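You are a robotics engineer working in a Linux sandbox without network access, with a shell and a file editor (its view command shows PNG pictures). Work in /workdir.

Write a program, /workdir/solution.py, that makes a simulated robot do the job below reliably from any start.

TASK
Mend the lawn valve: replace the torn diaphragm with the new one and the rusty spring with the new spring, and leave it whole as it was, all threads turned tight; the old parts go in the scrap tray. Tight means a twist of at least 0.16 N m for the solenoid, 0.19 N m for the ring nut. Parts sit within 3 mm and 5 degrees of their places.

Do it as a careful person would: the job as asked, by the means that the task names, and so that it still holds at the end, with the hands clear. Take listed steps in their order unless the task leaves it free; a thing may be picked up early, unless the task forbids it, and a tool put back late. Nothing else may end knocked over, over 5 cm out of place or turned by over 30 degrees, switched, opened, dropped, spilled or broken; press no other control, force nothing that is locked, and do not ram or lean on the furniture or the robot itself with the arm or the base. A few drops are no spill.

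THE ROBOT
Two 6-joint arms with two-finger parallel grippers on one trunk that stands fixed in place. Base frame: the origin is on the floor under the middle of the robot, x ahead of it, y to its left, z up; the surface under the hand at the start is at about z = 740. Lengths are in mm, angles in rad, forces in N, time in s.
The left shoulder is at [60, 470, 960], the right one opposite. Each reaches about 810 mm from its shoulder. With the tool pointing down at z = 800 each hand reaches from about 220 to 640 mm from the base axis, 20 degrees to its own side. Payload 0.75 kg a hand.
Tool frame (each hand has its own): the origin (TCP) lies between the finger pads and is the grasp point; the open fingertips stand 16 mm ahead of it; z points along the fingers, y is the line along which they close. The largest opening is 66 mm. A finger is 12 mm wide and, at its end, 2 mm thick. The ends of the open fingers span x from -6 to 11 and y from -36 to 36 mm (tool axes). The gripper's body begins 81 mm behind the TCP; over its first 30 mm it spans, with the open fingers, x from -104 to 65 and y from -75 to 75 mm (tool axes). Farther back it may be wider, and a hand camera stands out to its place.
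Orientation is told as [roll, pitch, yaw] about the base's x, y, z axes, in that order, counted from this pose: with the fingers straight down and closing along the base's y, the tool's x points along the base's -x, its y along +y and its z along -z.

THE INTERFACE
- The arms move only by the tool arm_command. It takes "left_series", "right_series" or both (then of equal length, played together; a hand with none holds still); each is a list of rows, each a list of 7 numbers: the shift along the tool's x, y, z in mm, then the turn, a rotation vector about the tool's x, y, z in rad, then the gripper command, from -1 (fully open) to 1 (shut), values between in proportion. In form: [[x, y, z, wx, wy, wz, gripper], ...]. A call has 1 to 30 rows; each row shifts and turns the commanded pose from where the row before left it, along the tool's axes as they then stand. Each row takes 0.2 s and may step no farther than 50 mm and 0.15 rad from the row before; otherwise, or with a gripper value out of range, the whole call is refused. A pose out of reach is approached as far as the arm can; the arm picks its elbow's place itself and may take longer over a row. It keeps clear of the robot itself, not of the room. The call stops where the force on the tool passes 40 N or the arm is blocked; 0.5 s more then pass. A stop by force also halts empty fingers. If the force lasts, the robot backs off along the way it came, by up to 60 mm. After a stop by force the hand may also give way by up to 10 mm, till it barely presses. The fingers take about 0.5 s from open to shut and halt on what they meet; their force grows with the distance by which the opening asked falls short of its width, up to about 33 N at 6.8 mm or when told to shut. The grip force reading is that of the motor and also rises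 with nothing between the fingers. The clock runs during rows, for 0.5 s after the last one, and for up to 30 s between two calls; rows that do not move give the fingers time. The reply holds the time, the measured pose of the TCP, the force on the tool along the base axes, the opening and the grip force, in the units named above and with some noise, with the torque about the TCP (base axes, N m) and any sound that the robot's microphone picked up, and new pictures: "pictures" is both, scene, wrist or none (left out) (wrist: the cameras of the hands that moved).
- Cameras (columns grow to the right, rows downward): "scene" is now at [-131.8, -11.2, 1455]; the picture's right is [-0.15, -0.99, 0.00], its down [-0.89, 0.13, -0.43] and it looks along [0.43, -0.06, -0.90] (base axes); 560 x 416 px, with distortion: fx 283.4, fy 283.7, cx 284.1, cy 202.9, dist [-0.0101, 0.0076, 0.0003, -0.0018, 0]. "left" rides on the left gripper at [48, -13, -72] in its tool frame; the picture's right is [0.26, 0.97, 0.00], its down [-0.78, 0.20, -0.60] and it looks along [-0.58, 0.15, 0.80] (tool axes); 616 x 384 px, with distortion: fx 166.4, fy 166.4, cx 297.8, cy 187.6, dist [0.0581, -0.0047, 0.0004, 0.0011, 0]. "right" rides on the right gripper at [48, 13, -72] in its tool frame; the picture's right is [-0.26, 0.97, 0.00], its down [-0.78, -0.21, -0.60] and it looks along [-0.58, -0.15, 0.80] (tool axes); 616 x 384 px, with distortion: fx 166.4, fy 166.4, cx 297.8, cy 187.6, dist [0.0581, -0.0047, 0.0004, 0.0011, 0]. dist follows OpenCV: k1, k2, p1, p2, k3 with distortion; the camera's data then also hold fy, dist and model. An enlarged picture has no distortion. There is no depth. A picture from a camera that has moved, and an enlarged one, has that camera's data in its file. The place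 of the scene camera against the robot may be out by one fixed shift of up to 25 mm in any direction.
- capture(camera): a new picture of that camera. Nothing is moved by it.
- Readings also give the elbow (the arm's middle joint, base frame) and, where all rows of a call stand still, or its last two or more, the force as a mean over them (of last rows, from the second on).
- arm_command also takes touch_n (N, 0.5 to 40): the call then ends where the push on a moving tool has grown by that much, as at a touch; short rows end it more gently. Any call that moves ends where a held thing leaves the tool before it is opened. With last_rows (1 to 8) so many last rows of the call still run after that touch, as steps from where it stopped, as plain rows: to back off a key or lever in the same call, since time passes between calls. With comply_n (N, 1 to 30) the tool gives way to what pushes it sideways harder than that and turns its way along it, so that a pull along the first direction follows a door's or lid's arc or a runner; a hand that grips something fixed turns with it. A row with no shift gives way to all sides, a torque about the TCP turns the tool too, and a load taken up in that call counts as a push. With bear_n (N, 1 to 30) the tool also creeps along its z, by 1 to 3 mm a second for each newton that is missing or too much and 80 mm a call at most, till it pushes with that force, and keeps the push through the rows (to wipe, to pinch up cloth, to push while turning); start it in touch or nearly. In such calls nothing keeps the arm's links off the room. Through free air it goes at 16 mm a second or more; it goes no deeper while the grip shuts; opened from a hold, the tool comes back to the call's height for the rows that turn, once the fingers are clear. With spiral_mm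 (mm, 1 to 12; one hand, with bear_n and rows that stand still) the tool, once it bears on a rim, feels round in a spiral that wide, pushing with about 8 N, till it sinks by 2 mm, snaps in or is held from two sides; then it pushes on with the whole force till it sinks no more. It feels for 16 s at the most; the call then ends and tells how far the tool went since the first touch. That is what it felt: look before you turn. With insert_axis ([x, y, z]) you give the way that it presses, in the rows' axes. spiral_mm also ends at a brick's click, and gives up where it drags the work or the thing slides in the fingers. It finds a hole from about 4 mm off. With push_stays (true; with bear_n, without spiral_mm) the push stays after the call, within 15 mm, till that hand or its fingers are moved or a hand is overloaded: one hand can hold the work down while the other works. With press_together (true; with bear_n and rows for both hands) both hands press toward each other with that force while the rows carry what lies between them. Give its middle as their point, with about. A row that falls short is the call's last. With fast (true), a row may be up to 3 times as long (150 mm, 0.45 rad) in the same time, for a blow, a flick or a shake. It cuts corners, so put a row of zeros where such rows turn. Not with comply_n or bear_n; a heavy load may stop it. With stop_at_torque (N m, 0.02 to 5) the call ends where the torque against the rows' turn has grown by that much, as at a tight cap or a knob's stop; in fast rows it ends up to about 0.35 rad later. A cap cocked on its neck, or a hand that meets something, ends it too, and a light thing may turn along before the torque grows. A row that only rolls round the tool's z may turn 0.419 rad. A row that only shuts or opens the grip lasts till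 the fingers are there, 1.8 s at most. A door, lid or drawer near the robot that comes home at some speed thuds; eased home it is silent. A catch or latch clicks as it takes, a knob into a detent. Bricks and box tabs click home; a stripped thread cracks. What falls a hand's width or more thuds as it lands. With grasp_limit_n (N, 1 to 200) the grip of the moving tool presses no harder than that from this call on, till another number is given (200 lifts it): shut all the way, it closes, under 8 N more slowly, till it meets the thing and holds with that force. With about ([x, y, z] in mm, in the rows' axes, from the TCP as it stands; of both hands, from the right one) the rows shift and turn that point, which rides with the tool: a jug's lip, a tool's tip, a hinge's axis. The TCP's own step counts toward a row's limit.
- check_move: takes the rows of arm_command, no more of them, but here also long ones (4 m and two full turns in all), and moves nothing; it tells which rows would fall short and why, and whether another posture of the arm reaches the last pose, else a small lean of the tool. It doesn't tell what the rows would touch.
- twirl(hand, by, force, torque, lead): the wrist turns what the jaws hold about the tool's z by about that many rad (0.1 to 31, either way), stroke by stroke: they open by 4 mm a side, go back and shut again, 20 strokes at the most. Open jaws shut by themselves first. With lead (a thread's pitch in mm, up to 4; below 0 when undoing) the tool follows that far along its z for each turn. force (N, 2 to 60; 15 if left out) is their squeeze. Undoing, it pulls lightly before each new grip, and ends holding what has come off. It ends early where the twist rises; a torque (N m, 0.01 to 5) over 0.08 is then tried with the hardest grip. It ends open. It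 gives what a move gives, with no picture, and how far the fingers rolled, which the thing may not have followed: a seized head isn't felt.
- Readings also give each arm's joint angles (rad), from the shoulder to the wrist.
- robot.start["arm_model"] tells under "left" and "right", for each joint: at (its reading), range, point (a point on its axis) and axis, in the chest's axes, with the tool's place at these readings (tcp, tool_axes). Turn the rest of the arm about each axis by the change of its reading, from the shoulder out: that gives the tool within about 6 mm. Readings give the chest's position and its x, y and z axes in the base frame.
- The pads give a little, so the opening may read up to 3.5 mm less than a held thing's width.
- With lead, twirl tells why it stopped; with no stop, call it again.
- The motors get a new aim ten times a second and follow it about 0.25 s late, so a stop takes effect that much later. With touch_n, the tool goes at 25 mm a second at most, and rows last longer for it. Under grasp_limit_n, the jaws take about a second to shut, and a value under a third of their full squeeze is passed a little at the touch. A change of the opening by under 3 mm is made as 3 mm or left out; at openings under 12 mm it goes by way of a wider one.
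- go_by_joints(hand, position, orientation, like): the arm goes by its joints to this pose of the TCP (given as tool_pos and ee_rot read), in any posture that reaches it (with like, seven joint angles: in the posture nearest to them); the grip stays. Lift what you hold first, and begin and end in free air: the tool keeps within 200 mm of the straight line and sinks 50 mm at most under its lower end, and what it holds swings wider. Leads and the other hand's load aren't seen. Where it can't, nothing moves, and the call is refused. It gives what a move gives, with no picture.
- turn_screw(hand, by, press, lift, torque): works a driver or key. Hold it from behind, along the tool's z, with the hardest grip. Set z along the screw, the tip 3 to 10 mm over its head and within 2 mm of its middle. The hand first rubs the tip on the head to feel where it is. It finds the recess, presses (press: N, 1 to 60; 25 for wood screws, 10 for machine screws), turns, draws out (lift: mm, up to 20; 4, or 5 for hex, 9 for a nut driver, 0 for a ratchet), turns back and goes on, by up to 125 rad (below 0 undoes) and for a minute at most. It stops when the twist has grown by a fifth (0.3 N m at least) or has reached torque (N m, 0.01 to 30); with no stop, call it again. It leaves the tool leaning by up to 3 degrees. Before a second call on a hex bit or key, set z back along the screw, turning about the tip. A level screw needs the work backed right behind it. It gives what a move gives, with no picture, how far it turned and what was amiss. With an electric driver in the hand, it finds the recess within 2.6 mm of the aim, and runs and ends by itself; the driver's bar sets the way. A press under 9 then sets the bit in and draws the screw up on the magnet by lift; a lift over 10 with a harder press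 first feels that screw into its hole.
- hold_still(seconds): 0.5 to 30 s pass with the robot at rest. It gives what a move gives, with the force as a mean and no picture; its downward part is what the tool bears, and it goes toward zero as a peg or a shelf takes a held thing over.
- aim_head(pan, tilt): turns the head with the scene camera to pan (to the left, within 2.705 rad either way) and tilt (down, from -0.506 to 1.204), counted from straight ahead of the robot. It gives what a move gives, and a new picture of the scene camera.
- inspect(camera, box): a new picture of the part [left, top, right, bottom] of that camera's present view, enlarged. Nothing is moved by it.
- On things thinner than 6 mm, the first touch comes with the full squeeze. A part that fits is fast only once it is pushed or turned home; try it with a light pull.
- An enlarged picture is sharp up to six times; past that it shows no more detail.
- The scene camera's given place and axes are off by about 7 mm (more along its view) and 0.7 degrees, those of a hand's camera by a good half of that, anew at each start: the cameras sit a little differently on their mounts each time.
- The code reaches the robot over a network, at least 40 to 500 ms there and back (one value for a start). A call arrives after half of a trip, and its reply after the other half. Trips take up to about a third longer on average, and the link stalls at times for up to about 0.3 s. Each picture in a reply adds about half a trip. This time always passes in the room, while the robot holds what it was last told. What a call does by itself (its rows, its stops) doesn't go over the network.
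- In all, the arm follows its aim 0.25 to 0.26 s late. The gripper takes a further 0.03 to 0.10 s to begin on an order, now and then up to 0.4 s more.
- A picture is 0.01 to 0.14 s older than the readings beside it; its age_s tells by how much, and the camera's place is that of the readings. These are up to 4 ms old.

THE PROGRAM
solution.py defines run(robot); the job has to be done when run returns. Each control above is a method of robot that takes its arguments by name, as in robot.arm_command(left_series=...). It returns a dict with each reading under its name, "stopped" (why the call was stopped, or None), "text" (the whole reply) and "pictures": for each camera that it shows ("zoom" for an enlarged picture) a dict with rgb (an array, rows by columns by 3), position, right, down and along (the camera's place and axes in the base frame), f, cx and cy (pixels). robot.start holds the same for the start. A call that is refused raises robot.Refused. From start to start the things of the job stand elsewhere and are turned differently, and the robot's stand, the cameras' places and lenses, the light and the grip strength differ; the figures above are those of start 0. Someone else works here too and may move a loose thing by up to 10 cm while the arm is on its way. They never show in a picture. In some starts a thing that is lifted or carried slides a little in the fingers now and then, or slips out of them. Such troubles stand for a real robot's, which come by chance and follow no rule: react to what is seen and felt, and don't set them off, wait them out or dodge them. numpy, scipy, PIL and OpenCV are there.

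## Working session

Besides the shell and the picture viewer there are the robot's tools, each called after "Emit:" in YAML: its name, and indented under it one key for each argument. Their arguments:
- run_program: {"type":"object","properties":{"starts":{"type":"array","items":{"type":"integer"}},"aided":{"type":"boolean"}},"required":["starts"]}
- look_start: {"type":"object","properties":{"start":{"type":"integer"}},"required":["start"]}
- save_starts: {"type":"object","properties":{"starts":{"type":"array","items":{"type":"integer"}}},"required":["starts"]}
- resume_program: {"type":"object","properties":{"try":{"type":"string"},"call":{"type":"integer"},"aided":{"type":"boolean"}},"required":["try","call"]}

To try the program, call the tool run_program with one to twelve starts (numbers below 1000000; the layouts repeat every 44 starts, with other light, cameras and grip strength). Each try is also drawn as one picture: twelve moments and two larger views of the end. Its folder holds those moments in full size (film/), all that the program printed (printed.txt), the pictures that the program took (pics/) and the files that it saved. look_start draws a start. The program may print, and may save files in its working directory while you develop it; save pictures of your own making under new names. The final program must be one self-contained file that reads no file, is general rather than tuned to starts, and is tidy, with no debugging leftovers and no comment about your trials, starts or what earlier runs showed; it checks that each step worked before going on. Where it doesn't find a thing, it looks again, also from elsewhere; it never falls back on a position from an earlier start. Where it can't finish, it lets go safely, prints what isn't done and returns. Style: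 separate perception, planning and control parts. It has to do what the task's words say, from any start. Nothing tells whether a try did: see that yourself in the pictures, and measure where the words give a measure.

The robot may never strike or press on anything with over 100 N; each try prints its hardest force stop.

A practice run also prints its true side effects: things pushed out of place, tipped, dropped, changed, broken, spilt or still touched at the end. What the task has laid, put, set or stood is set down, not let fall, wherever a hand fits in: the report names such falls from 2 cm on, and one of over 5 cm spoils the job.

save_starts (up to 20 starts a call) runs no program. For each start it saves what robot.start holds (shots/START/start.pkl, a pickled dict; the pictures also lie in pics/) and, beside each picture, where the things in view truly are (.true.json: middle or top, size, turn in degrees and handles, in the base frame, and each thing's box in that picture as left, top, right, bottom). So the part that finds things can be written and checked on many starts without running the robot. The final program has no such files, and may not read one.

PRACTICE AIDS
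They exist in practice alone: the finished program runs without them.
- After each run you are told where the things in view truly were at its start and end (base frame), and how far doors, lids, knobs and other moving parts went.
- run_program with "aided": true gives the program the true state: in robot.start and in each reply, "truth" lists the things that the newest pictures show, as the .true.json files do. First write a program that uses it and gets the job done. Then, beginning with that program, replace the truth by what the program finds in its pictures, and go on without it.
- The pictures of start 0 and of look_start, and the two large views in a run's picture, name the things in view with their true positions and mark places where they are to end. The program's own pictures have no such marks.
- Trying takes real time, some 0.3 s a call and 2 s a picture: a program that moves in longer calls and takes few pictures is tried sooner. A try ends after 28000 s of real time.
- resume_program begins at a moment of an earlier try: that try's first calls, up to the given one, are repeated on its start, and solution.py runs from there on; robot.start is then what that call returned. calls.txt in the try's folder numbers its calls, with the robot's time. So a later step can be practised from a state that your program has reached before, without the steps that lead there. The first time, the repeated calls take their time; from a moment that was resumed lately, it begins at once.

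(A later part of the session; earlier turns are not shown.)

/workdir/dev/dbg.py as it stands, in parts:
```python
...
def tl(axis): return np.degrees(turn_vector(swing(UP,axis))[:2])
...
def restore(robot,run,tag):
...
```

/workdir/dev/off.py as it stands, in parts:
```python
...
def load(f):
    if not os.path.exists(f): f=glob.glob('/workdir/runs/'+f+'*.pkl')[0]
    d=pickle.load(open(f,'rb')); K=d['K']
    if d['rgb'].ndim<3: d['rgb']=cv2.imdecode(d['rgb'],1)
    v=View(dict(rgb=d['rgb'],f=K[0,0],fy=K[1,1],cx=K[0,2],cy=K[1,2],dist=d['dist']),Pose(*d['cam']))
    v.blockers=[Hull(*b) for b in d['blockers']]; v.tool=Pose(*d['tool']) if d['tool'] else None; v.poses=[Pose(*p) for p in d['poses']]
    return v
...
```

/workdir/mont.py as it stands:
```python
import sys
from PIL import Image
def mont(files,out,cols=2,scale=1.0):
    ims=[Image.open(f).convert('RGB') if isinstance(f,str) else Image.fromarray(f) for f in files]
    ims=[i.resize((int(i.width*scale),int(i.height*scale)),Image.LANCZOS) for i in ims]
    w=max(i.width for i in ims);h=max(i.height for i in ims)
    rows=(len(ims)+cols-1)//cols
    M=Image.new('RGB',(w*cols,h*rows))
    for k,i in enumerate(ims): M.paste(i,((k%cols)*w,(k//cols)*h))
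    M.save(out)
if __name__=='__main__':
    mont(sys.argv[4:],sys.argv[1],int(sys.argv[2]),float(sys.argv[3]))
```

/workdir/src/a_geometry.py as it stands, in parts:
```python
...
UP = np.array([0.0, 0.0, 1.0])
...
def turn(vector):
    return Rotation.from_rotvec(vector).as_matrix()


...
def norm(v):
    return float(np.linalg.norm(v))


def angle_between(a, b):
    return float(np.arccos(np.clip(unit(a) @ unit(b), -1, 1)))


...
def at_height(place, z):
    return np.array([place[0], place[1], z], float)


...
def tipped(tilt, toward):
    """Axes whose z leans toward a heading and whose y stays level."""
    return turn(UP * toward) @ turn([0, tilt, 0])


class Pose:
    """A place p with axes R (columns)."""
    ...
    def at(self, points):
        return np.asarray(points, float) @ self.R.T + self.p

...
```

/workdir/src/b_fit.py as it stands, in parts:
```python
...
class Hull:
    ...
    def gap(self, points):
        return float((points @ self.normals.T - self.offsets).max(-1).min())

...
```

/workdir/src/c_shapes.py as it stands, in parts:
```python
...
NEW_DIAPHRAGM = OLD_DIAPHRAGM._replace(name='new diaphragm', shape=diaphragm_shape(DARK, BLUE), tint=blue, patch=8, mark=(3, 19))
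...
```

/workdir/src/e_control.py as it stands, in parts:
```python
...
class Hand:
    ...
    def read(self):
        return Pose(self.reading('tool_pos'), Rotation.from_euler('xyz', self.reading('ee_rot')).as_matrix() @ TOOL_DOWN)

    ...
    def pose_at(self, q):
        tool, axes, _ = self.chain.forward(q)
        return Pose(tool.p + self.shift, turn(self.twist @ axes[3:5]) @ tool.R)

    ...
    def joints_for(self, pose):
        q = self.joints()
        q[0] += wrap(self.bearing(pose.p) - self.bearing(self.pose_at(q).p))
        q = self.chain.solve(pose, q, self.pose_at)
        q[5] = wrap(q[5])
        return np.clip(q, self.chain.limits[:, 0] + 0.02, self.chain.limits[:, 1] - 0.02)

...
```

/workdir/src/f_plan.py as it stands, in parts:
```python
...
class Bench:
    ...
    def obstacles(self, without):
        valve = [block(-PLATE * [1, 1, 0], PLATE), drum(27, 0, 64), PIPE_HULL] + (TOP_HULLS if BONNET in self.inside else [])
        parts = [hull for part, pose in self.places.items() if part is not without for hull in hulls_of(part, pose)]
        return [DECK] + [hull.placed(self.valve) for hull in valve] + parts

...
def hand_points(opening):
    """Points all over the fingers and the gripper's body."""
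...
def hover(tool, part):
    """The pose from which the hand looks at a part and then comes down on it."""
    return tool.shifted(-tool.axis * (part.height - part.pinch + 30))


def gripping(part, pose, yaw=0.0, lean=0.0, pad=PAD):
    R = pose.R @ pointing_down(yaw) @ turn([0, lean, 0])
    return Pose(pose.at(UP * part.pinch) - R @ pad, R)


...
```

```bash
cd /workdir && grep -v "orange plug" runs/039_start3/log.txt | awk '/step 4/{f=1} f' | cut -c1-200 | head -120
```

```text
[ 142  224] #### step 4 scrap the rusty spring
[ 142  224] > take_out rusty spring
[ 145  230]  plate [315.9  12.7 742.3] d [-0.2 -0.3] yaw 106.4 share 1.00 99 T[316, 8, 775] y-75.0 t0
[ 147  232]  plate [316.6  13.3 742.3] d [0.6 0.6] yaw 106.4 share 1.00 54 T[316, 8, 775] y-75.0 t0
[ 151  240]  gripped left [318.8  14.  829.9] tilt [0.3 0.2] w 19.8 9.7 F [ 4.8 -6.4  0.3] M [0.05, 0.09, -0.08] lag [ -3 -14  15 -14  -9  -6] q6 1.33
[ 156  245]  fit_held rusty spring pinch [ 1.6 -0.1 13.4] d [-0.7 -0.1  2.8] lean 3.4 was 0.1 share 1.00 54 w 19.8 T[316, 6, 917] y-76.0 t1
[ 156  245] places rusty spring [[420, 40], [244, -52], [248, 136], [304, 152]]
[ 156  245] > set_down left  
[ 160  252]  fit_held rusty spring pinch [ 1.4  0.  13.7] d [-0.2  0.1  0.2] lean 3.5 was 3.4 share 1.00 54 w 19.8 T[421, 37, 785] y-138.0 t3
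[ 171  265]  lowered short -1.2 in 10 calls, off [ 2.4 -2. ]
[ 171  265]   left [424.2  36.9 758.7] tilt [0.9 3.5] w 20.0 10.6 F [-7.6  7.7  8.5] M [0.19, 0.01, -0.04] lag [  4   8  28 -10 -22  -5] q6 0.05
[ 173  268] > pick rusty spring right
[ 176  274]  grasp right (array([422.4,  37.8, 766.4]), 'tilt', array([11.1, -3. ]), 'roll 0.4') cost 1.67 3 checks
[ 182  285]  fit_part rusty spring 2 [421.   40.1 753.8] d [-1.5  2.1  0. ] tilt [-0.2  0.1] share 0.93 128 T[420, 35, 751] y-136.0 t0
[ 189  296]  gripped right [421.2  40.7 767.1] tilt [10.9 -2.9] w 19.0 10.0 F [2.6 3.7 0.1] M [-0.08, 0.09, 0.02] lag [  3 -20  24   6 -11   2] q6 0.43
[ 190  298]  STOPPED arm_command stopped in row 4 (right hand): the held thing left the tool; the commanded pose is now the measured one
[ 190  298]  MOVED rusty spring [420.0, 36.0, 752.0] [417.0, 30.0, 751.0] last seen at 189
[ 190  298]  TROUBLE in pick the rusty spring slipped out of the fingers
[ 191  299] STOPPED arm_command stopped in row 1 (right hand): the held thing left the tool; the commanded pose is now the measured one
[ 193  302] > lookouts 
[ 197  305] fit_part rusty spring 1 [ 700.2 -297.7  761.5] d [ 0.2 14.3  7.7] tilt [ 70.6 -34.1] share 0.42 62 T[417, 30, 751] y-151.0 t0
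[ 198  305] fit_part rusty spring 1 [ 771.6 -333.   760.9] d [13.6 -7.   7.1] tilt [ 70.5 -34.2] share 0.50 52 T[417, 30, 751] y-151.0 t0
[ 199  305] fit_part rusty spring 1 [654.5 201.9 749.3] d [-7.5 -0.1 -4.5] tilt [ 38.  -78.8] share 0.59 64 T[417, 30, 751] y-151.0 t0
[ 202  311] fit_part rusty spring 1 [417.3  29.6 758. ] d [-0.7 -2.4  4.2] tilt [0.1 0.5] share 1.00 64 T[417, 30, 751] y-151.0 t0
[ 202  311] > pick rusty spring right
[ 203  311]  grasp right (array([417.3,  29.4, 770.7]), 'tilt', array([10. , -5.2]), 'roll 0.1') cost 1.64 1 checks
[ 209  325]  fit_part rusty spring 2 [418.8  33.9 754. ] d [ 1.5  4.3 -4. ] tilt [-0.4 -0.1] share 0.93 128 T[417, 30, 751] y-151.0 t0
[ 209  325] > pick rusty spring right
[ 210  325]  grasp right (array([418.7,  33.8, 766.7]), 'tilt', array([10.7, -3.1]), 'roll 0.4') cost 1.66 1 checks
[ 215  333]  fit_part rusty spring 2 [418.6  34.2 754.4] d [-0.2  0.3  0.4] tilt [-0.   0.1] share 0.91 128 T[417, 30, 751] y-151.0 t0
[ 220  342]  gripped right [417.5  33.5 766.1] tilt [11.1 -2. ] w 19.8 9.6 F [0.1 1.6 0.4] M [-0.11, 0.03, -0.06] lag [  0 -26  -2   0  -8   1] q6 0.44
[ 223  346]  fit_held rusty spring pinch [-0.3  0.2 11.9] d [-1.4  0.2  1.7] lean -10.8 was -11.3 share 0.96 53 w 19.5 T[416, 29, 915] y-150.0 t4
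[ 223  346] > find_tray
[ 223  346]  > lookouts 
[ 226  351] > set_down right  
[ 230  358]  fit_held rusty spring pinch [-0.6  0.1 12.3] d [-0.3 -0.1  0.4] lean -12.0 was -10.8 share 0.96 53 w 19.5 T[275, -333, 790] y-120.0 t1
[ 236  366]  lowered short -0.1 in 5 calls, off [-0.3  0.1]
[ 236  366]   right [ 276.6 -323.9  768.1] tilt [11.5  3.4] w 19.8 9.8 F [ 0.1 -0.8  9.3] M [-0.02, 0.12, 0.0] lag [ 4  5  0 10 -7  9] q6 1.89
[ 238  370] > find_tray
[ 238  370]  > lookouts 
[ 243  377] fit_part rusty spring 1 [ 271.  -320.6  731.6] d [ -4.6   0.3 -26.2] tilt [80.1 75.5] share 0.66 64 T[274, -329, 755] y-120.0 t0
[ 243  377] === stash 5 at call 243
[ 243  377] #### step 5 scrap the torn diaphragm
[ 243  377] > take_out torn diaphragm
[ 246  385]  plate [315.9  12.7 742.3] d [-0.6 -0.6] yaw 106.4 share 1.00 94 T[316, 8, 775] y-75.0 t0
[ 248  387]  plate [316.7  13.3 742.3] d [0.8 0.5] yaw 106.4 share 1.00 53 T[316, 8, 775] y-75.0 t0
[ 263  406]  settle took 11
[ 264  408]  gripped left [319.7  13.9 826.6] tilt [ 0.1 -0.3] w 11.2 11.5 F [-0.5  0.4 -0.1] M [-0.03, 0.03, 0.01] lag [ -1 -17  18  -6 -12   3] q6 1.32
[ 268  412]  fit_held torn diaphragm pinch [ 2.6 -0.3 12.9] d [-0.5 -0.3  1.1] lean 2.1 was -0.4 share 0.54 81 w 11.2 T[316, 8, 913] y-75.0 t0
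[ 268  412] places torn diaphragm [[428, 36], [248, -76], [248, 136], [304, 152]]
[ 268  412] > set_down left  
[ 272  420]  fit_held torn diaphragm pinch [ 2.6 -0.3 12.9] d [0.  0.1 0. ] lean 1.7 was 2.1 share 0.81 81 w 11.2 T[429, 32, 792] y-166.0 t2
[ 276  426]  lowered short 23.2 in 3 calls, off [ 3.9 -5. ]
[ 276  426]   left [432.7  28.5 781.9] tilt [ 0.9 -0.2] w 11.2 11.9 F [-1.6  0.9  1.7] M [0.03, 0.09, -0.04] lag [  4 -24  52  -2 -31   5] q6 -0.43
[ 278  429] > pick torn diaphragm right
[ 281  434]  grasp right (array([431.7,  30.8, 765.9]), 'tilt', array([ 9.9, -5.7]), 'roll 0.1') cost 1.62 3 checks
[ 287  445]  fit_part torn diaphragm 2 [433.4  32.2 750.9] d [ 1.5  1.2 -0.9] tilt [-1.3  0.2] share 0.59 260 T[432, 28, 750] y-166.0 t0
[ 292  454]  gripped right [433.9  34.2 763.6] tilt [ 9.1 -6. ] w 11.5 11.5 F [ 9.6 11.3  1.5] M [-0.15, 0.1, 0.02] lag [  2 -25  -8   3   4   4] q6 0.15
[ 295  458]  fit_held torn diaphragm pinch [ 1.4  0.  11. ] d [-2.4  0.   1.8] lean -13.9 was -12.1 share 0.79 76 w 11.5 T[430, 26, 920] y-166.0 t6
[ 295  458] > find_tray
[ 295  458]  > lookouts 
[ 298  463] > set_down right  
[ 302  472]  fit_held torn diaphragm pinch [ 1.3 -0.1 11.4] d [-0.1 -0.2  0.3] lean -13.6 was -13.9 share 0.77 74 w 11.5 T[253, -271, 789] y-92.0 t3
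[ 309  480]  lowered short -0.1 in 6 calls, off [-0.8  0.6]
[ 309  480]   right [ 251.4 -262.4  767. ] tilt [9.9 9.2] w 11.5 11.9 F [ 1. -4. 13.] M [-0.15, 0.1, 0.03] lag [ 3  8  1 13 -9 21] q6 2.14
[ 311  484] > find_tray
[ 311  484]  > lookouts 
[ 316  492] fit_part torn diaphragm 1 [ 249.6 -261.5  751.1] d [-1.1 -0.3 -4.6] tilt [0.2 0. ] share 0.86 132 T[250, -269, 754] y-94.0 t0
[ 316  492] === stash 6 at call 316
[ 316  492] #### step 6 put in the new diaphragm
[ 316  492] > pick new diaphragm left
[ 316  492]  TROUBLE in pick neither hand can get at the new diaphragm
[ 317  494] > lookouts 
[ 322  500] fit_part new diaphragm 1 [192.5 271.2 759.9] d [-3.5  1.2  8.1] tilt [ -4.2 -11.2] share 0.91 77 T[196, 267, 757] y123.0 t25
[ 322  500] > pick new diaphragm left
[ 322  500]  TROUBLE in pick neither hand can get at the new diaphragm
[ 323  503] > lookouts 
[ 327  505] fit_part new diaphragm 1 [193.  271.2 755.9] d [-3.   1.2  4.2] tilt [ -7.3 -14.4] share 0.91 68 T[196, 267, 757] y123.0 t25
[ 327  505] > pick new diaphragm left
[ 327  505]  grasp left None cost 7.08 0 checks
[ 327  505]  TROUBLE in pick neither hand can get at the new diaphragm
[ 328  508] > lookouts 
[ 332  510] fit_part new diaphragm 1 [192.5 270.9 759. ] d [-3.5  0.9  7.2] tilt [ -3.1 -13.8] share 0.96 73 T[196, 267, 757] y123.0 t25
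[ 332  510] > pick new diaphragm left
[ 332  510]  TROUBLE in pick neither hand can get at the new diaphragm
[ 333  513] > lookouts 
[ 337  516] fit_part new diaphragm 1 [192.8 271.3 757.6] d [-3.2  1.3  5.8] tilt [ -7.5 -11.4] share 0.85 62 T[196, 267, 757] y123.0 t25
[ 337  516] > pick new diaphragm left
[ 337  516]  TROUBLE in pick neither hand can get at the new diaphragm
[ 337  516] n play
    say('#### step',k,name); job.see_through(action,*args); snapshot(job,k+1)
                             ~~~~~~~~~~~~~~~^^^^^^^^^^^^^^
  File "solution.py", line 1887, in see_through
    if step(*arguments):
       ~~~~^^^^^^^^^^^^
  File "solution.py", line 1804, in put_in
    self.take(part, self.worker)
    ~~~~~~~~~^^^^^^^^^^^^^^^^^^^
  File "solution.py", line 1716, in take
    self.pick(part, liked)
    ~~~~~~~~~^^^^^^^^^^^^^
  File "solution.py", line 1997, in g
    try: r=f(self,*a,**k)
           ~^^^^^^^^^^^^^
  File "solution.py", line 1688, in pick
    raise Trouble(f'neither hand can get at the {part.name}')
<run_path>.Trouble: neither hand can get at the new diaphragm
```

```bash
cd /workdir && ls runs/039_start3 | head -80; python3 mont.py view/a.png 3 0.6 runs/039_start3/z_032[27]*new_dia*.jpg shots/3/pics/000_scene.png; cat shots/3/pics/000_scene.true.json | head -c 2500
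```

```text
calls.txt
film
film.png
log.txt
pics
printed.txt
solution.py
stash_1.pkl
stash_2.pkl
stash_3.pkl
stash_4.pkl
stash_5.pkl
stash_6.pkl
z_0035_new_diaphragm0.jpg
z_0035_new_diaphragm0.pkl
z_0036_new_diaphragm0.jpg
z_0036_new_diaphragm0.pkl
z_0040_new_diaphragm0.jpg
z_0040_new_diaphragm0.pkl
z_0046_new_spring0.jpg
z_0046_new_spring0.pkl
z_0127_held_bonnet0.jpg
z_0127_held_bonnet0.pkl
z_0127_places.png
z_0131_held_bonnet0.jpg
z_0131_held_bonnet0.pkl
z_0156_held_rusty_spring0.jpg
z_0156_held_rusty_spring0.pkl
z_0156_places.png
z_0160_held_rusty_spring0.jpg
z_0160_held_rusty_spring0.pkl
z_0182_rusty_spring0.jpg
z_0182_rusty_spring0.pkl
z_0182_rusty_spring1.jpg
z_0182_rusty_spring1.pkl
z_0197_rusty_spring0.jpg
z_0197_rusty_spring0.pkl
z_0198_rusty_spring0.jpg
z_0198_rusty_spring0.pkl
z_0199_rusty_spring0.jpg
z_0199_rusty_spring0.pkl
z_0202_rusty_spring0.jpg
z_0202_rusty_spring0.pkl
z_0209_rusty_spring0.jpg
z_0209_rusty_spring0.pkl
z_0209_rusty_spring1.jpg
z_0209_rusty_spring1.pkl
z_0215_rusty_spring0.jpg
z_0215_rusty_spring0.pkl
z_0215_rusty_spring1.jpg
z_0215_rusty_spring1.pkl
z_0223_held_rusty_spring0.jpg
z_0223_held_rusty_spring0.pkl
z_0230_held_rusty_spring0.jpg
z_0230_held_rusty_spring0.pkl
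z_0243_rusty_spring0.jpg
z_0243_rusty_spring0.pkl
z_0268_held_torn_diaphragm0.jpg
z_0268_held_torn_diaphragm0.pkl
z_0268_places.png
z_0272_held_torn_diaphragm0.jpg
z_0272_held_torn_diaphragm0.pkl
z_0287_torn_diaphragm0.jpg
z_0287_torn_diaphragm0.pkl
z_0287_torn_diaphragm1.jpg
z_0287_torn_diaphragm1.pkl
z_0295_held_torn_diaphragm0.jpg
z_0295_held_torn_diaphragm0.pkl
z_0302_held_torn_diaphragm0.jpg
z_0302_held_torn_diaphragm0.pkl
z_0316_torn_diaphragm0.jpg
z_0316_torn_diaphragm0.pkl
z_0322_new_diaphragm0.jpg
z_0322_new_diaphragm0.pkl
z_0327_new_diaphragm0.jpg
z_0327_new_diaphragm0.pkl
z_0332_new_diaphragm0.jpg
z_0332_new_diaphragm0.pkl
z_0337_new_diaphragm0.jpg
z_0337_new_diaphragm0.pkl
{"time_s": 0.0, "things": [{"name": "lawn valve body", "centre": [316.0, 8.0, 775.0], "size": [200.0, 110.0, 70.0], "yaw": -75.0, "tilt": 0, "foot_top_z": [740.0, 810.0], "box": [248, 211, 322, 257]}, {"name": "new spring", "centre": [238.0, 366.0, 760.0], "size": [20.0, 19.0, 23.0], "yaw": -33.0, "tilt": 0, "foot_top_z": [749.0, 772.0], "box": [148, 247, 158, 256]}, {"name": "valve bonnet", "centre": [316.0, 8.0, 823.0], "size": [49.0, 49.0, 38.0], "yaw": -75.0, "tilt": 0, "foot_top_z": [804.0, 842.0], "box": [277, 213, 292, 225]}, {"name": "solenoid", "centre": [316.0, 8.0, 856.0], "size": [28.0, 28.0, 43.0], "yaw": -75.0, "tilt": 0, "foot_top_z": [834.0, 877.0], "box": [279, 204, 290, 219]}, {"name": "ring nut", "centre": [316.0, 8.0, 810.0], "size": [60.0, 60.0, 20.0], "yaw": -75.0, "tilt": 0, "foot_top_z": [800.0, 820.0], "box": [274, 212, 295, 232]}, {"name": "scrap", "top": [275.0, -297.0, 744.0], "size": [144.0, 104.0], "yaw": -68.0}, {"name": "valve spares board", "centre": [265.0, 288.0, 744.0], "size": [170.0, 120.0, 9.0], "yaw": -100.0, "tilt": 0, "foot_top_z": [740.0, 749.0], "box":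 [148, 223, 221, 261]}, {"name": "diffuser", "centre": [210.0, -150.0, 752.0], "size": [51.0, 51.0, 24.0], "yaw": -79.0, "tilt": 0, "foot_top_z": [740.0, 764.0], "box": [332, 258, 351, 265]}, {"name": "scrap tray", "centre": [275.0, -297.0, 754.0], "size": [150.0, 110.0, 28.0], "yaw": -68.0, "tilt": 0, "foot_top_z": [740.0, 768.0], "box": [359, 222, 426, 267]}, {"name": "leaflet", "centre": [639.0, 4.0, 873.0], "size": [420.0, 193.0, 265.0], "yaw": -93.0, "tilt": 0, "foot_top_z": [740.0, 1005.0], "box": [221, 78, 360, 181]}, {"name": "diffuser", "centre": [410.0, -470.0, 752.0], "size": [51.0, 51.0, 24.0], "yaw": -4.0, "tilt": 0, "foot_top_z": [740.0, 764.0], "box": [428, 202, 448, 219]}, {"name": "carbon mini cartridge", "centre": [530.0, -510.0, 783.0], "size": [38.0, 38.0, 86.0], "yaw": 10.0, "tilt": 0, "foot_top_z": [740.0, 826.0], "box": [433, 162, 456, 188]}]}
```

View /workdir/view/a.png

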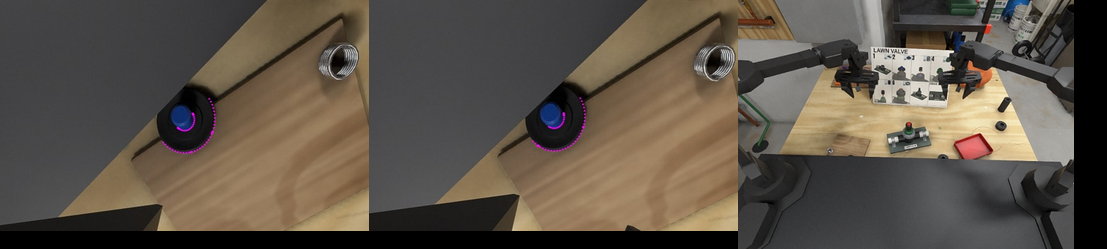

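```bash
cd /workdir && cat > dev/an24.py <<'E'
import glob,sys,os
os.chdir('/tmp')
exec(''.join(open(f).read() for f in sorted(glob.glob('/workdir/src/*.py')))+open('/workdir/dev/dbg.py').read())
st=_pk.load(open('/workdir/runs/039_start3/stash_6.pkl','rb'))
class R: start=st['start']
job=restore(R,'039_start3',6); b=job.bench; h=job.hands[0]; part=NEW_DIAPHRAGM
print(h.chain.limits, b.level, h.shift)
pose=b.places[part]; print(pose.p, tl(pose.axis))
ax=turn(np.radians([-4,-13,0]))@UP
pose=Pose(np.array([195,270,757.])-ax*9.5, tipped(angle_between(ax,UP),np.arctan2(ax[1],ax[0])))
obst=b.obstacles(part)
for lean in (0,0.2,0.35,0.5,0.7,-0.2,-0.35,-0.5,-0.7):
  for yaw in np.arange(24)*np.pi/12:
    tool=gripping(part,pose,yaw,lean)
    pts=tool.at(hand_points(part.opening))
    gaps=[round(o.gap(pts),1) for o in obst]
    if gaps[0]>-3:
        q=h.joints_for(tool); qh=h.joints_for(hover(tool,part)); qt=h.joints_for(Pose(at_height(tool.p,930),tool.R))
        print(lean,round(yaw,2),'tilt',tl(-tool.axis),'deck',gaps[0],'min',min(gaps[1:]),'low %.1f'%(pts[:,2].min()-b.level),'q',np.round(q,2).tolist(),'miss',[round(norm(h.pose_at(k).p-p),1) for k,p in ((q,tool.p),(qh,hover(tool,part).p),(qt,at_height(tool.p,930)))])
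E
python3 dev/an24.py
```

```text
[[-3.1  3.1]
 [-1.8  1.2]
 [ 0.   3.1]
 [-3.1  3.1]
 [-1.8  2.2]
 [-3.1  3.1]] 742.2653945086633 [0. 0. 0.]
[197.4 266.9 750.4] [ -2.9 -21.3]
0.5 3.4 tilt [-2.7 15.6] deck 2.1 min 52.1 low 10.7 q [-0.76, 0.29, 2.41, -0.41, 0.67, 0.38] miss [0.0, 0.0, 0.0]
0.5 3.67 tilt [-10.   15.1] deck -2.4 min 41.9 low 9.8 q [-0.69, 0.26, 2.48, -0.62, 0.59, 0.36] miss [0.0, 0.0, 0.0]
0.7 3.14 tilt [ 7.8 25.3] deck -2.0 min 34.1 low 11.2 q [-0.77, 0.43, 2.22, -0.3, 0.95, 0.27] miss [0.0, 0.0, 0.0]
0.7 3.4 tilt [-2.  27.1] deck 1.6 min 49.2 low 10.2 q [-0.67, 0.4, 2.29, -0.47, 0.87, 0.27] miss [0.0, 0.0, 0.0]
0.7 3.67 tilt [-12.   26.4] deck -0.9 min 39.0 low 9.3 q [-0.58, 0.37, 2.39, -0.67, 0.79, 0.22] miss [0.0, 0.0, 0.0]
-0.5 0.26 tilt [-2.7 15.6] deck -2.0 min 51.6 low 10.4 q [-0.77, 0.28, 2.42, -0.42, 0.66, -2.75] miss [0.0, 0.0, 0.0]
-0.7 0.0 tilt [ 7.8 25.3] deck -1.3 min 55.3 low 10.8 q [-0.77, 0.41, 2.23, -0.3, 0.95, -2.87] miss [0.0, 0.0, 0.0]
-0.7 0.26 tilt [-2.  27.1] deck 2.4 min 48.3 low 9.8 q [-0.68, 0.38, 2.31, -0.47, 0.87, -2.87] miss [0.0, 0.0, 0.0]
-0.7 0.52 tilt [-12.   26.4] deck -0.1 min 36.6 low 8.9 q [-0.59, 0.36, 2.4, -0.67, 0.79, -2.91] miss [0.0, 0.0, 0.0]
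```

```bash
cd /workdir && python3 mont.py view/a.png 3 0.75 runs/039_start26/z_0273_held*.jpg runs/039_start26/z_0275_held*.jpg runs/039_start26/z_0287_held*.jpg runs/039_start26/z_0298_held*.jpg runs/039_start26/z_0337_held*.jpg runs/039_start26/z_0397_held*.jpg
```

```text
(no output)
```

View /workdir/view/a.png

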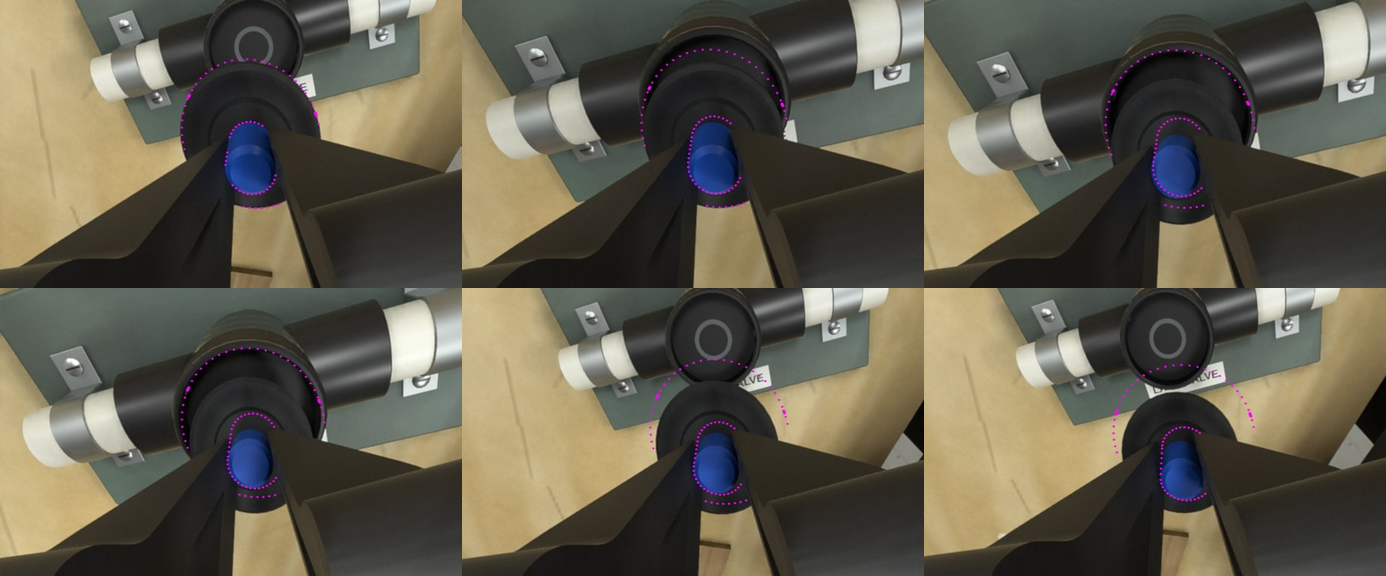

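```bash
cd /workdir && grep -v "orange plug" runs/039_start30/log.txt | awk '/step 7/{f=1} f' | cut -c1-200 | head -48; echo; grep -v "orange plug" runs/039_start43/log.txt | awk '/step 7/{f=1} /step 8/{f=0} f' | cut -c1-200 | tail -32
```

```text
[ 348  448] #### step 7 put in the new spring
[ 348  448] > pick new spring left
[ 349  448]  grasp left (array([362.3, 386.6, 758.6]), 'tilt', array([ 8.5, 41.7]), 'roll 0.1') cost 3.76 1 checks
[ 356  458]  fit_part new spring 2 [357.1 393.1 747.6] d [ 5.1  4.4 -4.3] tilt [25.1 86.8] share 0.86 128 T[357, 394, 750] y71.0 t90
[ 356  458] > pick new spring left
[ 357  458]  grasp left (array([366.7, 390.3, 754.9]), 'tilt', array([10.8, 37.3]), 'roll -0.0') cost 3.97 1 checks
[ 362  465]  fit_part new spring 2 [357.4 393.  747.9] d [ 0.2 -0.1  0.2] tilt [-25.7 -86.5] share 0.81 128 T[357, 394, 750] y71.0 t90
[ 371  477]  gripped left [367.  389.6 754.3] tilt [10.7 36.6] w 20.0 9.6 F [ 3.6 -0.6  0.2] M [0.07, 0.14, -0.03] lag [  1 -21  15  14  -3  21] q6 -0.02
[ 374  480]  fit_held new spring pinch [ 2.5  0.3 10.8] d [-0.4  0.3  0.3] lean -50.1 was -51.6 share 0.74 61 w 20.0 T[355, 396, 926] y73.0 t90
[ 374  480] places new spring [[404, 32], [536, 232], [604, 604], [300, 604]]
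[ 374  480] > set_down left  
[ 378  487]  fit_held new spring pinch [ 2.2  0.6 11.2] d [-0.3  0.3  0.4] lean -49.3 was -50.1 share 0.62 58 w 20.0 T[409, 37, 788] y18.0 t178
[ 387  496]  lowered short 6.0 in 8 calls, off [ 3.4 -5.8]
[ 387  496]   left [400.1  25.9 759.6] tilt [ -0.3 -49.9] w 20.0 10.4 F [-2.2  3.4  2. ] M [0.04, -0.07, 0.06] lag [-1  6 -7  2  9  5] q6 2.11
[ 389  499] > pick new spring left
[ 390  499]  grasp left (array([408.8,  24.8, 764.8]), 'tilt', array([0., 0.]), 'roll 0.1') cost 0.01 1 checks
[ 396  510]  fit_part new spring 2 [411.2  25.7 751. ] d [ 3.8 -0.5 -1.3] tilt [-0.3 -0.4] share 0.84 128 T[413, 29, 752] y18.0 t178
[ 407  522]  settle took 10
[ 408  524]  gripped left [412.5  24.3 762.9] tilt [-0.3  0. ] w 19.2 9.8 F [ 2.8 -2.  -0.7] M [-0.03, -0.08, 0.02] lag [ -1 -20  15   8  -9   8] q6 0.13
[ 411  527]  fit_held new spring pinch [ 2.1 -0.1 10.2] d [ 0.1 -0.1 -0.2] lean -1.1 was 0.3 share 0.83 54 w 19.2 T[410, 31, 917] y18.0 t180
[ 411  527] > insert new spring
[ 413  532]  plate [486.9 121.8 740.8] d [0.1 0.3] yaw 149.5 share 0.99 94 T[488, 124, 775] y-32.0 t0
[ 414  532]  fit_held new spring pinch [ 2.6 -0.2  9.3] d [ 0.5 -0.  -0.9] lean -0.8 was -1.1 share 0.64 55 w 19.2 T[489, 127, 922] y-57.0 t179
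[ 416  534]  fit_held new spring pinch [ 3.1 -0.3  8.7] d [ 0.5 -0.1 -0.6] lean -1.1 was -0.8 share 0.69 54 w 19.2 T[492, 122, 849] y-58.0 t179
[ 417  534]  plate [486.5 121.3 740.8] d [-0.3 -0.5] yaw 149.6 share 1.00 73 T[488, 124, 775] y-32.0 t0
[ 430  548]  lowered short -1.7 in 12 calls, off [-0.3 -1.3]
[ 430  548]   left [484.8 117.4 823.8] tilt [-1.   0.1] w 19.2 10.2 F [ 1.7 -1.3  3.9] M [0.02, 0.1, -0.05] lag [-5 -5 17 10 -6 15] q6 -1.42
[ 432  552] > find_in_valve new spring
[ 434  553]  plate [486.8 121.6 740.8] d [0.3 0.3] yaw 149.7 share 1.00 69 T[488, 124, 775] y-32.0 t0
[ 437  555]  seated new spring miss [-0.  -0.4  4.2] share 0.27 128 T[487, 123, 822] y-51.0 t169 T[488, 124, 775] y-32.0 t0
[ 437  555]  fit_part new spring 2 [484.3 117.5 828.4] d [-2.5 -4.2  4.2] tilt [-40.3 -78.8] share 0.44 128 T[487, 123, 822] y-51.0 t169
[ 437  555] > lookouts 
[ 442  559] fit_part new spring 1 [ 308.2 -121.7  750.6] d [-5.8  8.3 -1.6] tilt [ 75.  -18.1] share 0.44 64 T[487, 123, 822] y-51.0 t169
[ 443  559] fit_part new spring 1 [ 304.3 -114.8  737.4] d [-21.7 -10.8 -14.9] tilt [ 55.  -95.1] share 0.41 64 T[487, 123, 822] y-51.0 t169
[ 444  559] fit_part new spring 1 [542.  305.8 751.7] d [-4.  -4.2 -0.5] tilt [0. 0.] share 0.30 64 T[487, 123, 822] y-51.0 t169
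[ 447  563] fit_part new spring 1 [381.5 639.5 750.4] d [-12.5  -6.5  -1.9] tilt [ 32.2 -70.6] share 0.45 64 T[487, 123, 822] y-51.0 t169
[ 448  563] fit_part new spring 1 [564.6 719.4 743.4] d [-5.4 -6.6 -8.9] tilt [-14.8  91.3] share 0.61 64 T[487, 123, 822] y-51.0 t169
[ 449  563] fit_part new spring 1 [473.2 663.6 762.5] d [ 1.2 15.6 10.2] tilt [-5.9  1.6] share 0.30 64 T[487, 123, 822] y-51.0 t169
[ 452  568] fit_part new spring 1 [306.1 -99.1 752.9] d [ 0.1 -3.1  0.6] tilt [-41.3 -84.5] share 0.74 34 T[487, 123, 822] y-51.0 t169
[ 452  568] > pick new spring left
[ 454  575]  grasp right (array([ 314.5, -103.2,  761. ]), 'tilt', array([15.1, 30.9]), 'roll -1.4') cost 3.66 2 checks
[ 460  584]  fit_part new spring 2 [299.9 -98.3 757.6] d [-6.1  0.8  4.7] tilt [-29.1 -76.1] share 0.36 128 T[487, 123, 822] y-51.0 t169
[ 460  584] > lookouts 
[ 465  591] fit_part new spring 1 [558.3 208.7 742.3] d [-9.7 -7.3 -9.9] tilt [-7.5 11.5] share 0.66 64 T[487, 123, 822] y-51.0 t169
[ 466  591] fit_part new spring 1 [ 306.7 -117.9  760.8] d [2.7 4.1 8.5] tilt [-75.  -18.2] share 0.56 64 T[487, 123, 822] y-51.0 t169
[ 467  591] fit_part new spring 1 [293.4 -89.9 746.1] d [-12.6  -1.9  -6.2] tilt [6.  3.6] share 0.55 64 T[487, 123, 822] y-51.0 t169
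[ 470  594] fit_part new spring 1 [302.4 278.7 748.5] d [ 6.4 18.7 -3.8] tilt [-104.5  -13.6] share 0.47 64 T[487, 123, 822] y-51.0 t169
[ 471  594] fit_part new spring 1 [213.9 520.  749.6] d [ 7.9 -2.  -2.6] tilt [ -6.8 -69.1] share 0.39 64 T[487, 123, 822] y-51.0 t169

[ 453  506] > set_down right  
[ 458  512]  fit_held new spring pinch [ 6.4  0.6 12.1] d [-0.4 -0.3  0.5] lean -7.3 was -8.4 share 0.95 55 w 19.2 T[446, -251, 788] y169.0 t4
[ 468  521]  lowered short -1.1 in 9 calls, off [5.  2.7]
[ 468  521]   right [ 453.3 -243.9  758. ] tilt [ 5.8 -6.1] w 18.9 9.4 F [-5.1 -1.5 10.7] M [-0.03, 0.07, -0.15] lag [-10  11  13   4  -7  13] q6 0.05
[ 470  524] > pick new spring right
[ 471  524]  grasp right (array([ 450.7, -244.3,  766.2]), 'tilt', array([0., 0.]), 'roll -0.0') cost 0.00 1 checks
[ 476  530]  fit_part new spring 2 [ 450.7 -248.6  752.8] d [ 1.8 -3.3 -0.9] tilt [-1.3 -0.2] share 0.92 128 T[449, -252, 751] y170.0 t0
[ 481  536]  gripped right [ 452.2 -247.8  765.3] tilt [-1.7  0.2] w 19.2 10.0 F [4.4 3.5 0.2] M [-0.09, 0.17, 0.0] lag [ -3 -12  12   1   0   5] q6 -0.04
[ 484  539]  fit_held new spring pinch [1.2 0.5 9.8] d [-0.2  0.5 -1.2] lean 1.9 was 0.5 share 0.80 50 w 19.2 T[447, -251, 918] y170.0 t1
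[ 484  539] > insert new spring
[ 486  543]  plate [413.7 -32.3 742.2] d [-0.2  0.1] yaw 69.8 share 1.00 99 T[413, -36, 775] y-114.0 t0
[ 487  543]  fit_held new spring pinch [1.6 0.7 9. ] d [ 0.4  0.2 -0.8] lean 3.3 was 1.9 share 0.76 50 w 19.2 T[417, -38, 918] y120.0 t2
[ 489  544]  fit_held new spring pinch [2.8 1.1 7.7] d [ 1.2  0.4 -1.3] lean -1.1 was 3.3 share 0.78 51 w 19.2 T[413, -34, 848] y119.0 t2
[ 490  544]  plate [414.  -32.6 742.2] d [ 0.3 -0.3] yaw 69.8 share 1.00 60 T[413, -36, 775] y-114.0 t0
[ 500  553]  lowered short 16.2 in 6 calls, off [1.2 0.6]
[ 500  553]   right [417.4 -34.3 842.1] tilt [ 1.  -0.9] w 19.2 9.8 F [ 0.7  1.6 -0.3] M [0.17, -0.03, 0.05] lag [  1 -31  31   5 -12   2] q6 -1.27
[ 502  554]  fit_held new spring pinch [2.1 0.9 7.7] d [-0.7 -0.2  0. ] lean -2.4 was -1.1 share 0.76 50 w 19.2 T[416, -40, 849] y121.0 t5
[ 503  554]  plate [413.7 -32.4 742.2] d [-0.3  0.2] yaw 69.8 share 1.00 61 T[413, -36, 775] y-114.0 t0
[ 512  563]  lowered short 15.2 in 6 calls, off [0.3 2.5]
[ 512  563]   right [415.2 -31.8 841.2] tilt [ 0.9 -2.9] w 18.9 9.8 F [-2.8 -4.2  1.3] M [0.02, -0.06, 0.04] lag [  3 -17  34  10 -19  -5] q6 -1.29
[ 514  564]  fit_held new spring pinch [2.4 1.  7.3] d [ 0.3  0.1 -0.4] lean -5.8 was -2.4 share 0.68 50 w 18.9 T[412, -39, 840] y121.0 t6
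[ 515  564]  plate [413.8 -32.1 742.2] d [0.1 0.3] yaw 69.8 share 1.00 57 T[413, -36, 775] y-114.0 t0
[ 523  571]  lowered short 18.8 in 5 calls, off [1.9 3.1]
[ 523  571]   right [418.2 -30.8 844.5] tilt [-0.3 -6.4] w 19.2 10.4 F [ 0.2 -0.7  2.6] M [-0.12, 0.11, -0.01] lag [  1 -13  25   8 -17  -4] q6 -1.32
[ 525  572]  fit_held new spring pinch [2.  0.8 7.8] d [-0.5 -0.3  0.5] lean -5.7 was -5.8 share 0.73 51 w 19.2 T[416, -38, 843] y121.0 t4
[ 526  572]  plate [414.  -31.1 742.2] d [0.2 1. ] yaw 69.8 share 0.83 63 T[413, -36, 775] y-114.0 t0
[ 540  584]  lowered short 2.7 in 11 calls, off [0.7 1.8]
[ 540  584]   right [413.8 -31.  828.8] tilt [ 0.7 -6.3] w 19.2 10.0 F [-0.7 -2.   4.5] M [-0.19, 0.15, 0.01] lag [  0 -11  19  10 -16  -1] q6 -1.33
[ 542  587] > find_in_valve new spring
[ 544  588]  plate [414.2 -32.2 742.2] d [ 0.2 -1. ] yaw 69.8 share 1.00 63 T[413, -36, 775] y-114.0 t0
[ 547  590]  seated new spring miss [0.5 0.9 2.6] share 0.55 128 T[414, -36, 816] y120.0 t0 T[413, -36, 775] y-114.0 t0
[ 547  590] === stash 8 at call 547
```

```bash
cd /workdir && grep -v "orange plug" runs/039_start5/log.txt | awk '/step 8/{f=1} f' | cut -c1-200 | head -60
```

```text
[ 433  468] #### step 8 put the bonnet back
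[ 433  468] > pick bonnet left
[ 434  468]  grasp left (array([481. , 234.4, 799.8]), 'tilt', array([0., 0.]), 'roll -0.0') cost 0.00 1 checks
[ 441  478]  fit_part bonnet 2 [476.7 235.5 778.5] d [-2.6  0.1 -1.8] tilt [0.3 0.3] share 0.92 226 T[477, 233, 759] y-116.0 t0
[ 446  483]  gripped left [478.3 234.5 798.6] tilt [0.1 0.4] w 26.7 33.4 F [ 1.4 -0.7 -0.4] M [-0.06, 0.16, -0.04] lag [-6 -1  1 -5 -2 -2] q6 -0.03
[ 449  486]  fit_held bonnet pinch [ 0.1  0.1 12.9] d [-1.7  0.1  1.3] lean -1.5 was 0.0 share 0.84 100 w 26.7 T[473, 234, 892] y-116.0 t1
[ 449  486] > insert bonnet
[ 451  489]  plate [347.6 149.5 743.8] d [-1.  1.] yaw 96.0 share 0.96 79 T[350, 146, 775] y-80.0 t0
[ 452  489]  fit_held bonnet pinch [-0.4  0.2 13.2] d [-0.5  0.2  0.4] lean -1.0 was -1.5 share 0.99 100 w 26.7 T[353, 144, 897] y-81.0 t3
[ 454  490]  fit_held bonnet pinch [-0.4  0.3 13.4] d [-0.1  0.   0.2] lean -1.1 was -1.0 share 0.97 100 w 26.7 T[348, 146, 853] y-80.0 t1
[ 455  490]  plate [348.1 148.5 743.8] d [ 0.5 -1. ] yaw 95.9 share 1.00 78 T[350, 146, 775] y-80.0 t0
[ 467  500]  settle took 12
[ 475  507]  lowered short -0.7 in 8 calls, off [ 0.8 -0.3]
[ 475  507]   left [348.  148.1 864.5] tilt [-0.  -1.3] w 26.7 33.0 F [ 1.7 -1.5  1.8] M [0.06, 0.04, 0.04] lag [ -8  11  -1 -13   0  -4] q6 0.93
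[ 477  510] > find_in_valve bonnet
[ 479  511]  plate [347.8 148.1 743.8] d [-0.3 -0.4] yaw 96.0 share 0.99 94 T[350, 146, 775] y-80.0 t0
[ 482  512]  seated bonnet miss [ 0.2 -0.4 -0.3] share 1.00 228 T[350, 146, 823] y-81.0 t0 T[350, 146, 775] y-80.0 t0
[ 482  512] === stash 9 at call 482
[ 482  512] #### step 9 screw the ring nut tight
[ 484  517] plate [347.5 148.5 743.8] d [-0.3  0.4] yaw 96.0 share 1.00 95 T[350, 146, 775] y-80.0 t0
[ 486  518] plate [349.3 148.2 743.8] d [ 1.9 -0.3] yaw 95.9 share 1.00 66 T[350, 146, 775] y-80.0 t0
[ 492  525] gripped left [349.5 147.9 831.6] tilt [0.2 0.1] w 57.6 33.0 F [ 1.4 -1.4 -0.9] M [-0.07, 0.0, -0.12] lag [ -5  -1  -5 -12   4  -1] q6 2.75
[ 498  535] plate [348.9 147.9 743.8] d [-0.5 -0.3] yaw 96.5 share 1.00 64 T[350, 146, 775] y-80.0 t0
[ 507  545] gripped left [349.6 147.6 829.6] tilt [-0.1  0.1] w 57.6 33.2 F [ 2.2 -2.1  0.7] M [0.17, -0.01, 0.0] lag [ -8  -1 -10 -15   7  -5] q6 2.75
[ 513  555] plate [349.2 148.  743.8] d [0.3 0.1] yaw 96.4 share 1.00 66 T[350, 146, 775] y-80.0 t0
[ 521  564] gripped left [349.4 148.7 826.7] tilt [0.1 0.3] w 57.6 33.2 F [0.2 1.1 0.8] M [-0.03, -0.16, 0.04] lag [ -8  -4  -1 -17   0  -6] q6 2.75
[ 527  574] plate [349.  147.7 743.8] d [-0.2 -0.3] yaw 96.2 share 1.00 64 T[350, 146, 775] y-80.0 t0
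[ 537  584] gripped left [348.7 149.4 824.6] tilt [0.4 0.2] w 57.4 33.1 F [ 0.2 -0.6 -1.1] M [0.3, -0.06, 0.0] lag [ -8  -1  -7 -17   2  -9] q6 2.76
[ 548  597] STOPPED arm_command stopped in row 16 (left hand): the torque grew by the amount asked; the commanded pose is now the measured one
[ 550  599] screw_home True 11 calls Mz 0.61 w 57.4 q6 -0.25 undone before 1.21
[ 552  602] nut down, undone 0.28
[ 552  602] === stash 10 at call 552
[ 552  602] #### step 10 turn the solenoid tight
[ 554  605] plate [347.6 148.1 743.8] d [-1.4  0.4] yaw 96.0 share 1.00 95 T[350, 146, 775] y-80.0 t0
[ 556  606] plate [348.  148.3 743.8] d [0.4 0.2] yaw 95.9 share 0.96 92 T[350, 146, 775] y-80.0 t0
[ 561  611] gripped left [347.  148.5 864.2] tilt [-0.1  0.6] w 26.6 33.3 F [ 1.5 -1.9  0.1] M [0.12, 0.1, -0.11] lag [  1   0  -2   0   0 -16] q6 1.00
[ 596  655] screw_home False 35 calls Mz 0.13 w 26.6 q6 -2.81 undone before 0.28
[ 600  661] plate [347.7 147.6 743.8] d [-0.3 -0.7] yaw 96.1 share 1.00 86 T[350, 146, 775] y-80.0 t0
[ 607  669] gripped left [348.2 148.1 863.2] tilt [-0.   0.1] w 26.6 32.7 F [-0.2  0.9  0. ] M [-0.11, -0.02, 0.03] lag [ -1  -4  -1  -2  -1 -20] q6 2.75
[ 651  729] screw_home False 44 calls Mz -0.02 w 26.6 q6 -2.81 undone before 0.28
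[ 655  734] plate [347.8 147.8 743.8] d [0.2 0.2] yaw 96.2 share 1.00 85 T[350, 146, 775] y-80.0 t0
[ 666  745] gripped left [348.6 147.8 864.8] tilt [-0.4 -0.1] w 26.6 33.1 F [0.5 0.7 0.4] M [-0.08, -0.03, 0.02] lag [  0   0  -5  -4   6 -32] q6 2.78
[ 710  805] screw_home False 44 calls Mz 0.14 w 26.6 q6 -2.81 undone before 0.28
[ 716  817] plate [347.2 147.8 743.8] d [-0.7  0. ] yaw 96.0 share 0.98 94 T[350, 146, 775] y-80.0 t0
[ 718  818] plate [348.1 147.9 743.8] d [0.9 0.1] yaw 95.9 share 0.95 86 T[350, 146, 775] y-80.0 t0
[ 725  825] gripped left [347.3 147.8 862.8] tilt [0.2 0.3] w 26.7 33.1 F [-0.4  1.  -0.2] M [-0.14, -0.11, 0.07] lag [  2 -19 -12   1   2  -6] q6 1.00
[ 760  866] screw_home False 35 calls Mz 0.19 w 26.7 q6 -2.81 undone before 0.28
[ 764  872] plate [348.3 147.3 743.8] d [ 0.2 -0.6] yaw 96.2 share 1.00 88 T[350, 146, 775] y-80.0 t0
[ 774  882] gripped left [349.  146.5 864.6] tilt [-0.3 -0.4] w 26.6 33.2 F [ 2.5 -2.6 -0.5] M [0.02, 0.12, -0.05] lag [  1 -14 -14  -1   8  -9] q6 2.76
[ 818  941] screw_home False 44 calls Mz 0.13 w 26.6 q6 -2.81 undone before 0.28
[ 822  946] plate [347.9 147.8 743.8] d [-0.4  0.5] yaw 96.1 share 1.00 89 T[350, 146, 775] y-80.0 t0
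[ 834  960] gripped left [348.3 147.2 864.4] tilt [-0.4  0.1] w 26.6 32.9 F [-1.5  1.7 -0.6] M [-0.1, 0.05, 0.13] lag [  0 -17 -13   0   6 -16] q6 2.75
[ 878 1025] screw_home False 44 calls Mz 0.14 w 26.6 q6 -2.81 undone before 0.28
[ 884 1037] plate [346.8 147.5 743.8] d [-1.1 -0.3] yaw 96.0 share 1.00 94 T[350, 146, 775] y-80.0 t0
[ 886 1038] plate [348.  148.  743.8] d [1.1 0.5] yaw 95.8 share 0.93 86 T[350, 146, 775] y-80.0 t0
[ 893 1046] gripped left [348.2 147.6 863.6] tilt [ 0.4 -0.3] w 26.7 32.8 F [ 0.8 -1.2 -0.2] M [-0.06, -0.08, 0.01] lag [  3 -16 -10  -4  -3  -6] q6 1.01
[ 928 1087] screw_home False 35 calls Mz 0.03 w 26.7 q6 -2.81 undone before 0.28
[ 932 1092] plate [347.5 148.  743.8] d [-0.4  0.1] yaw 96.3 share 0.98 92 T[350, 146, 775] y-80.0 t0
[ 939 1101] gripped left [347.8 148.7 862.7] tilt [-0.1  0.3] w 26.7 33.1 F [ 0.3  0.7 -0.5] M [-0.13, -0.01, -0.02] lag [ -2 -16  -9   2   0   3] q6 2.74
[ 983 1159] screw_home False 44 calls Mz 0.09 w 26.7 q6 -2.81 undone before 0.28
```

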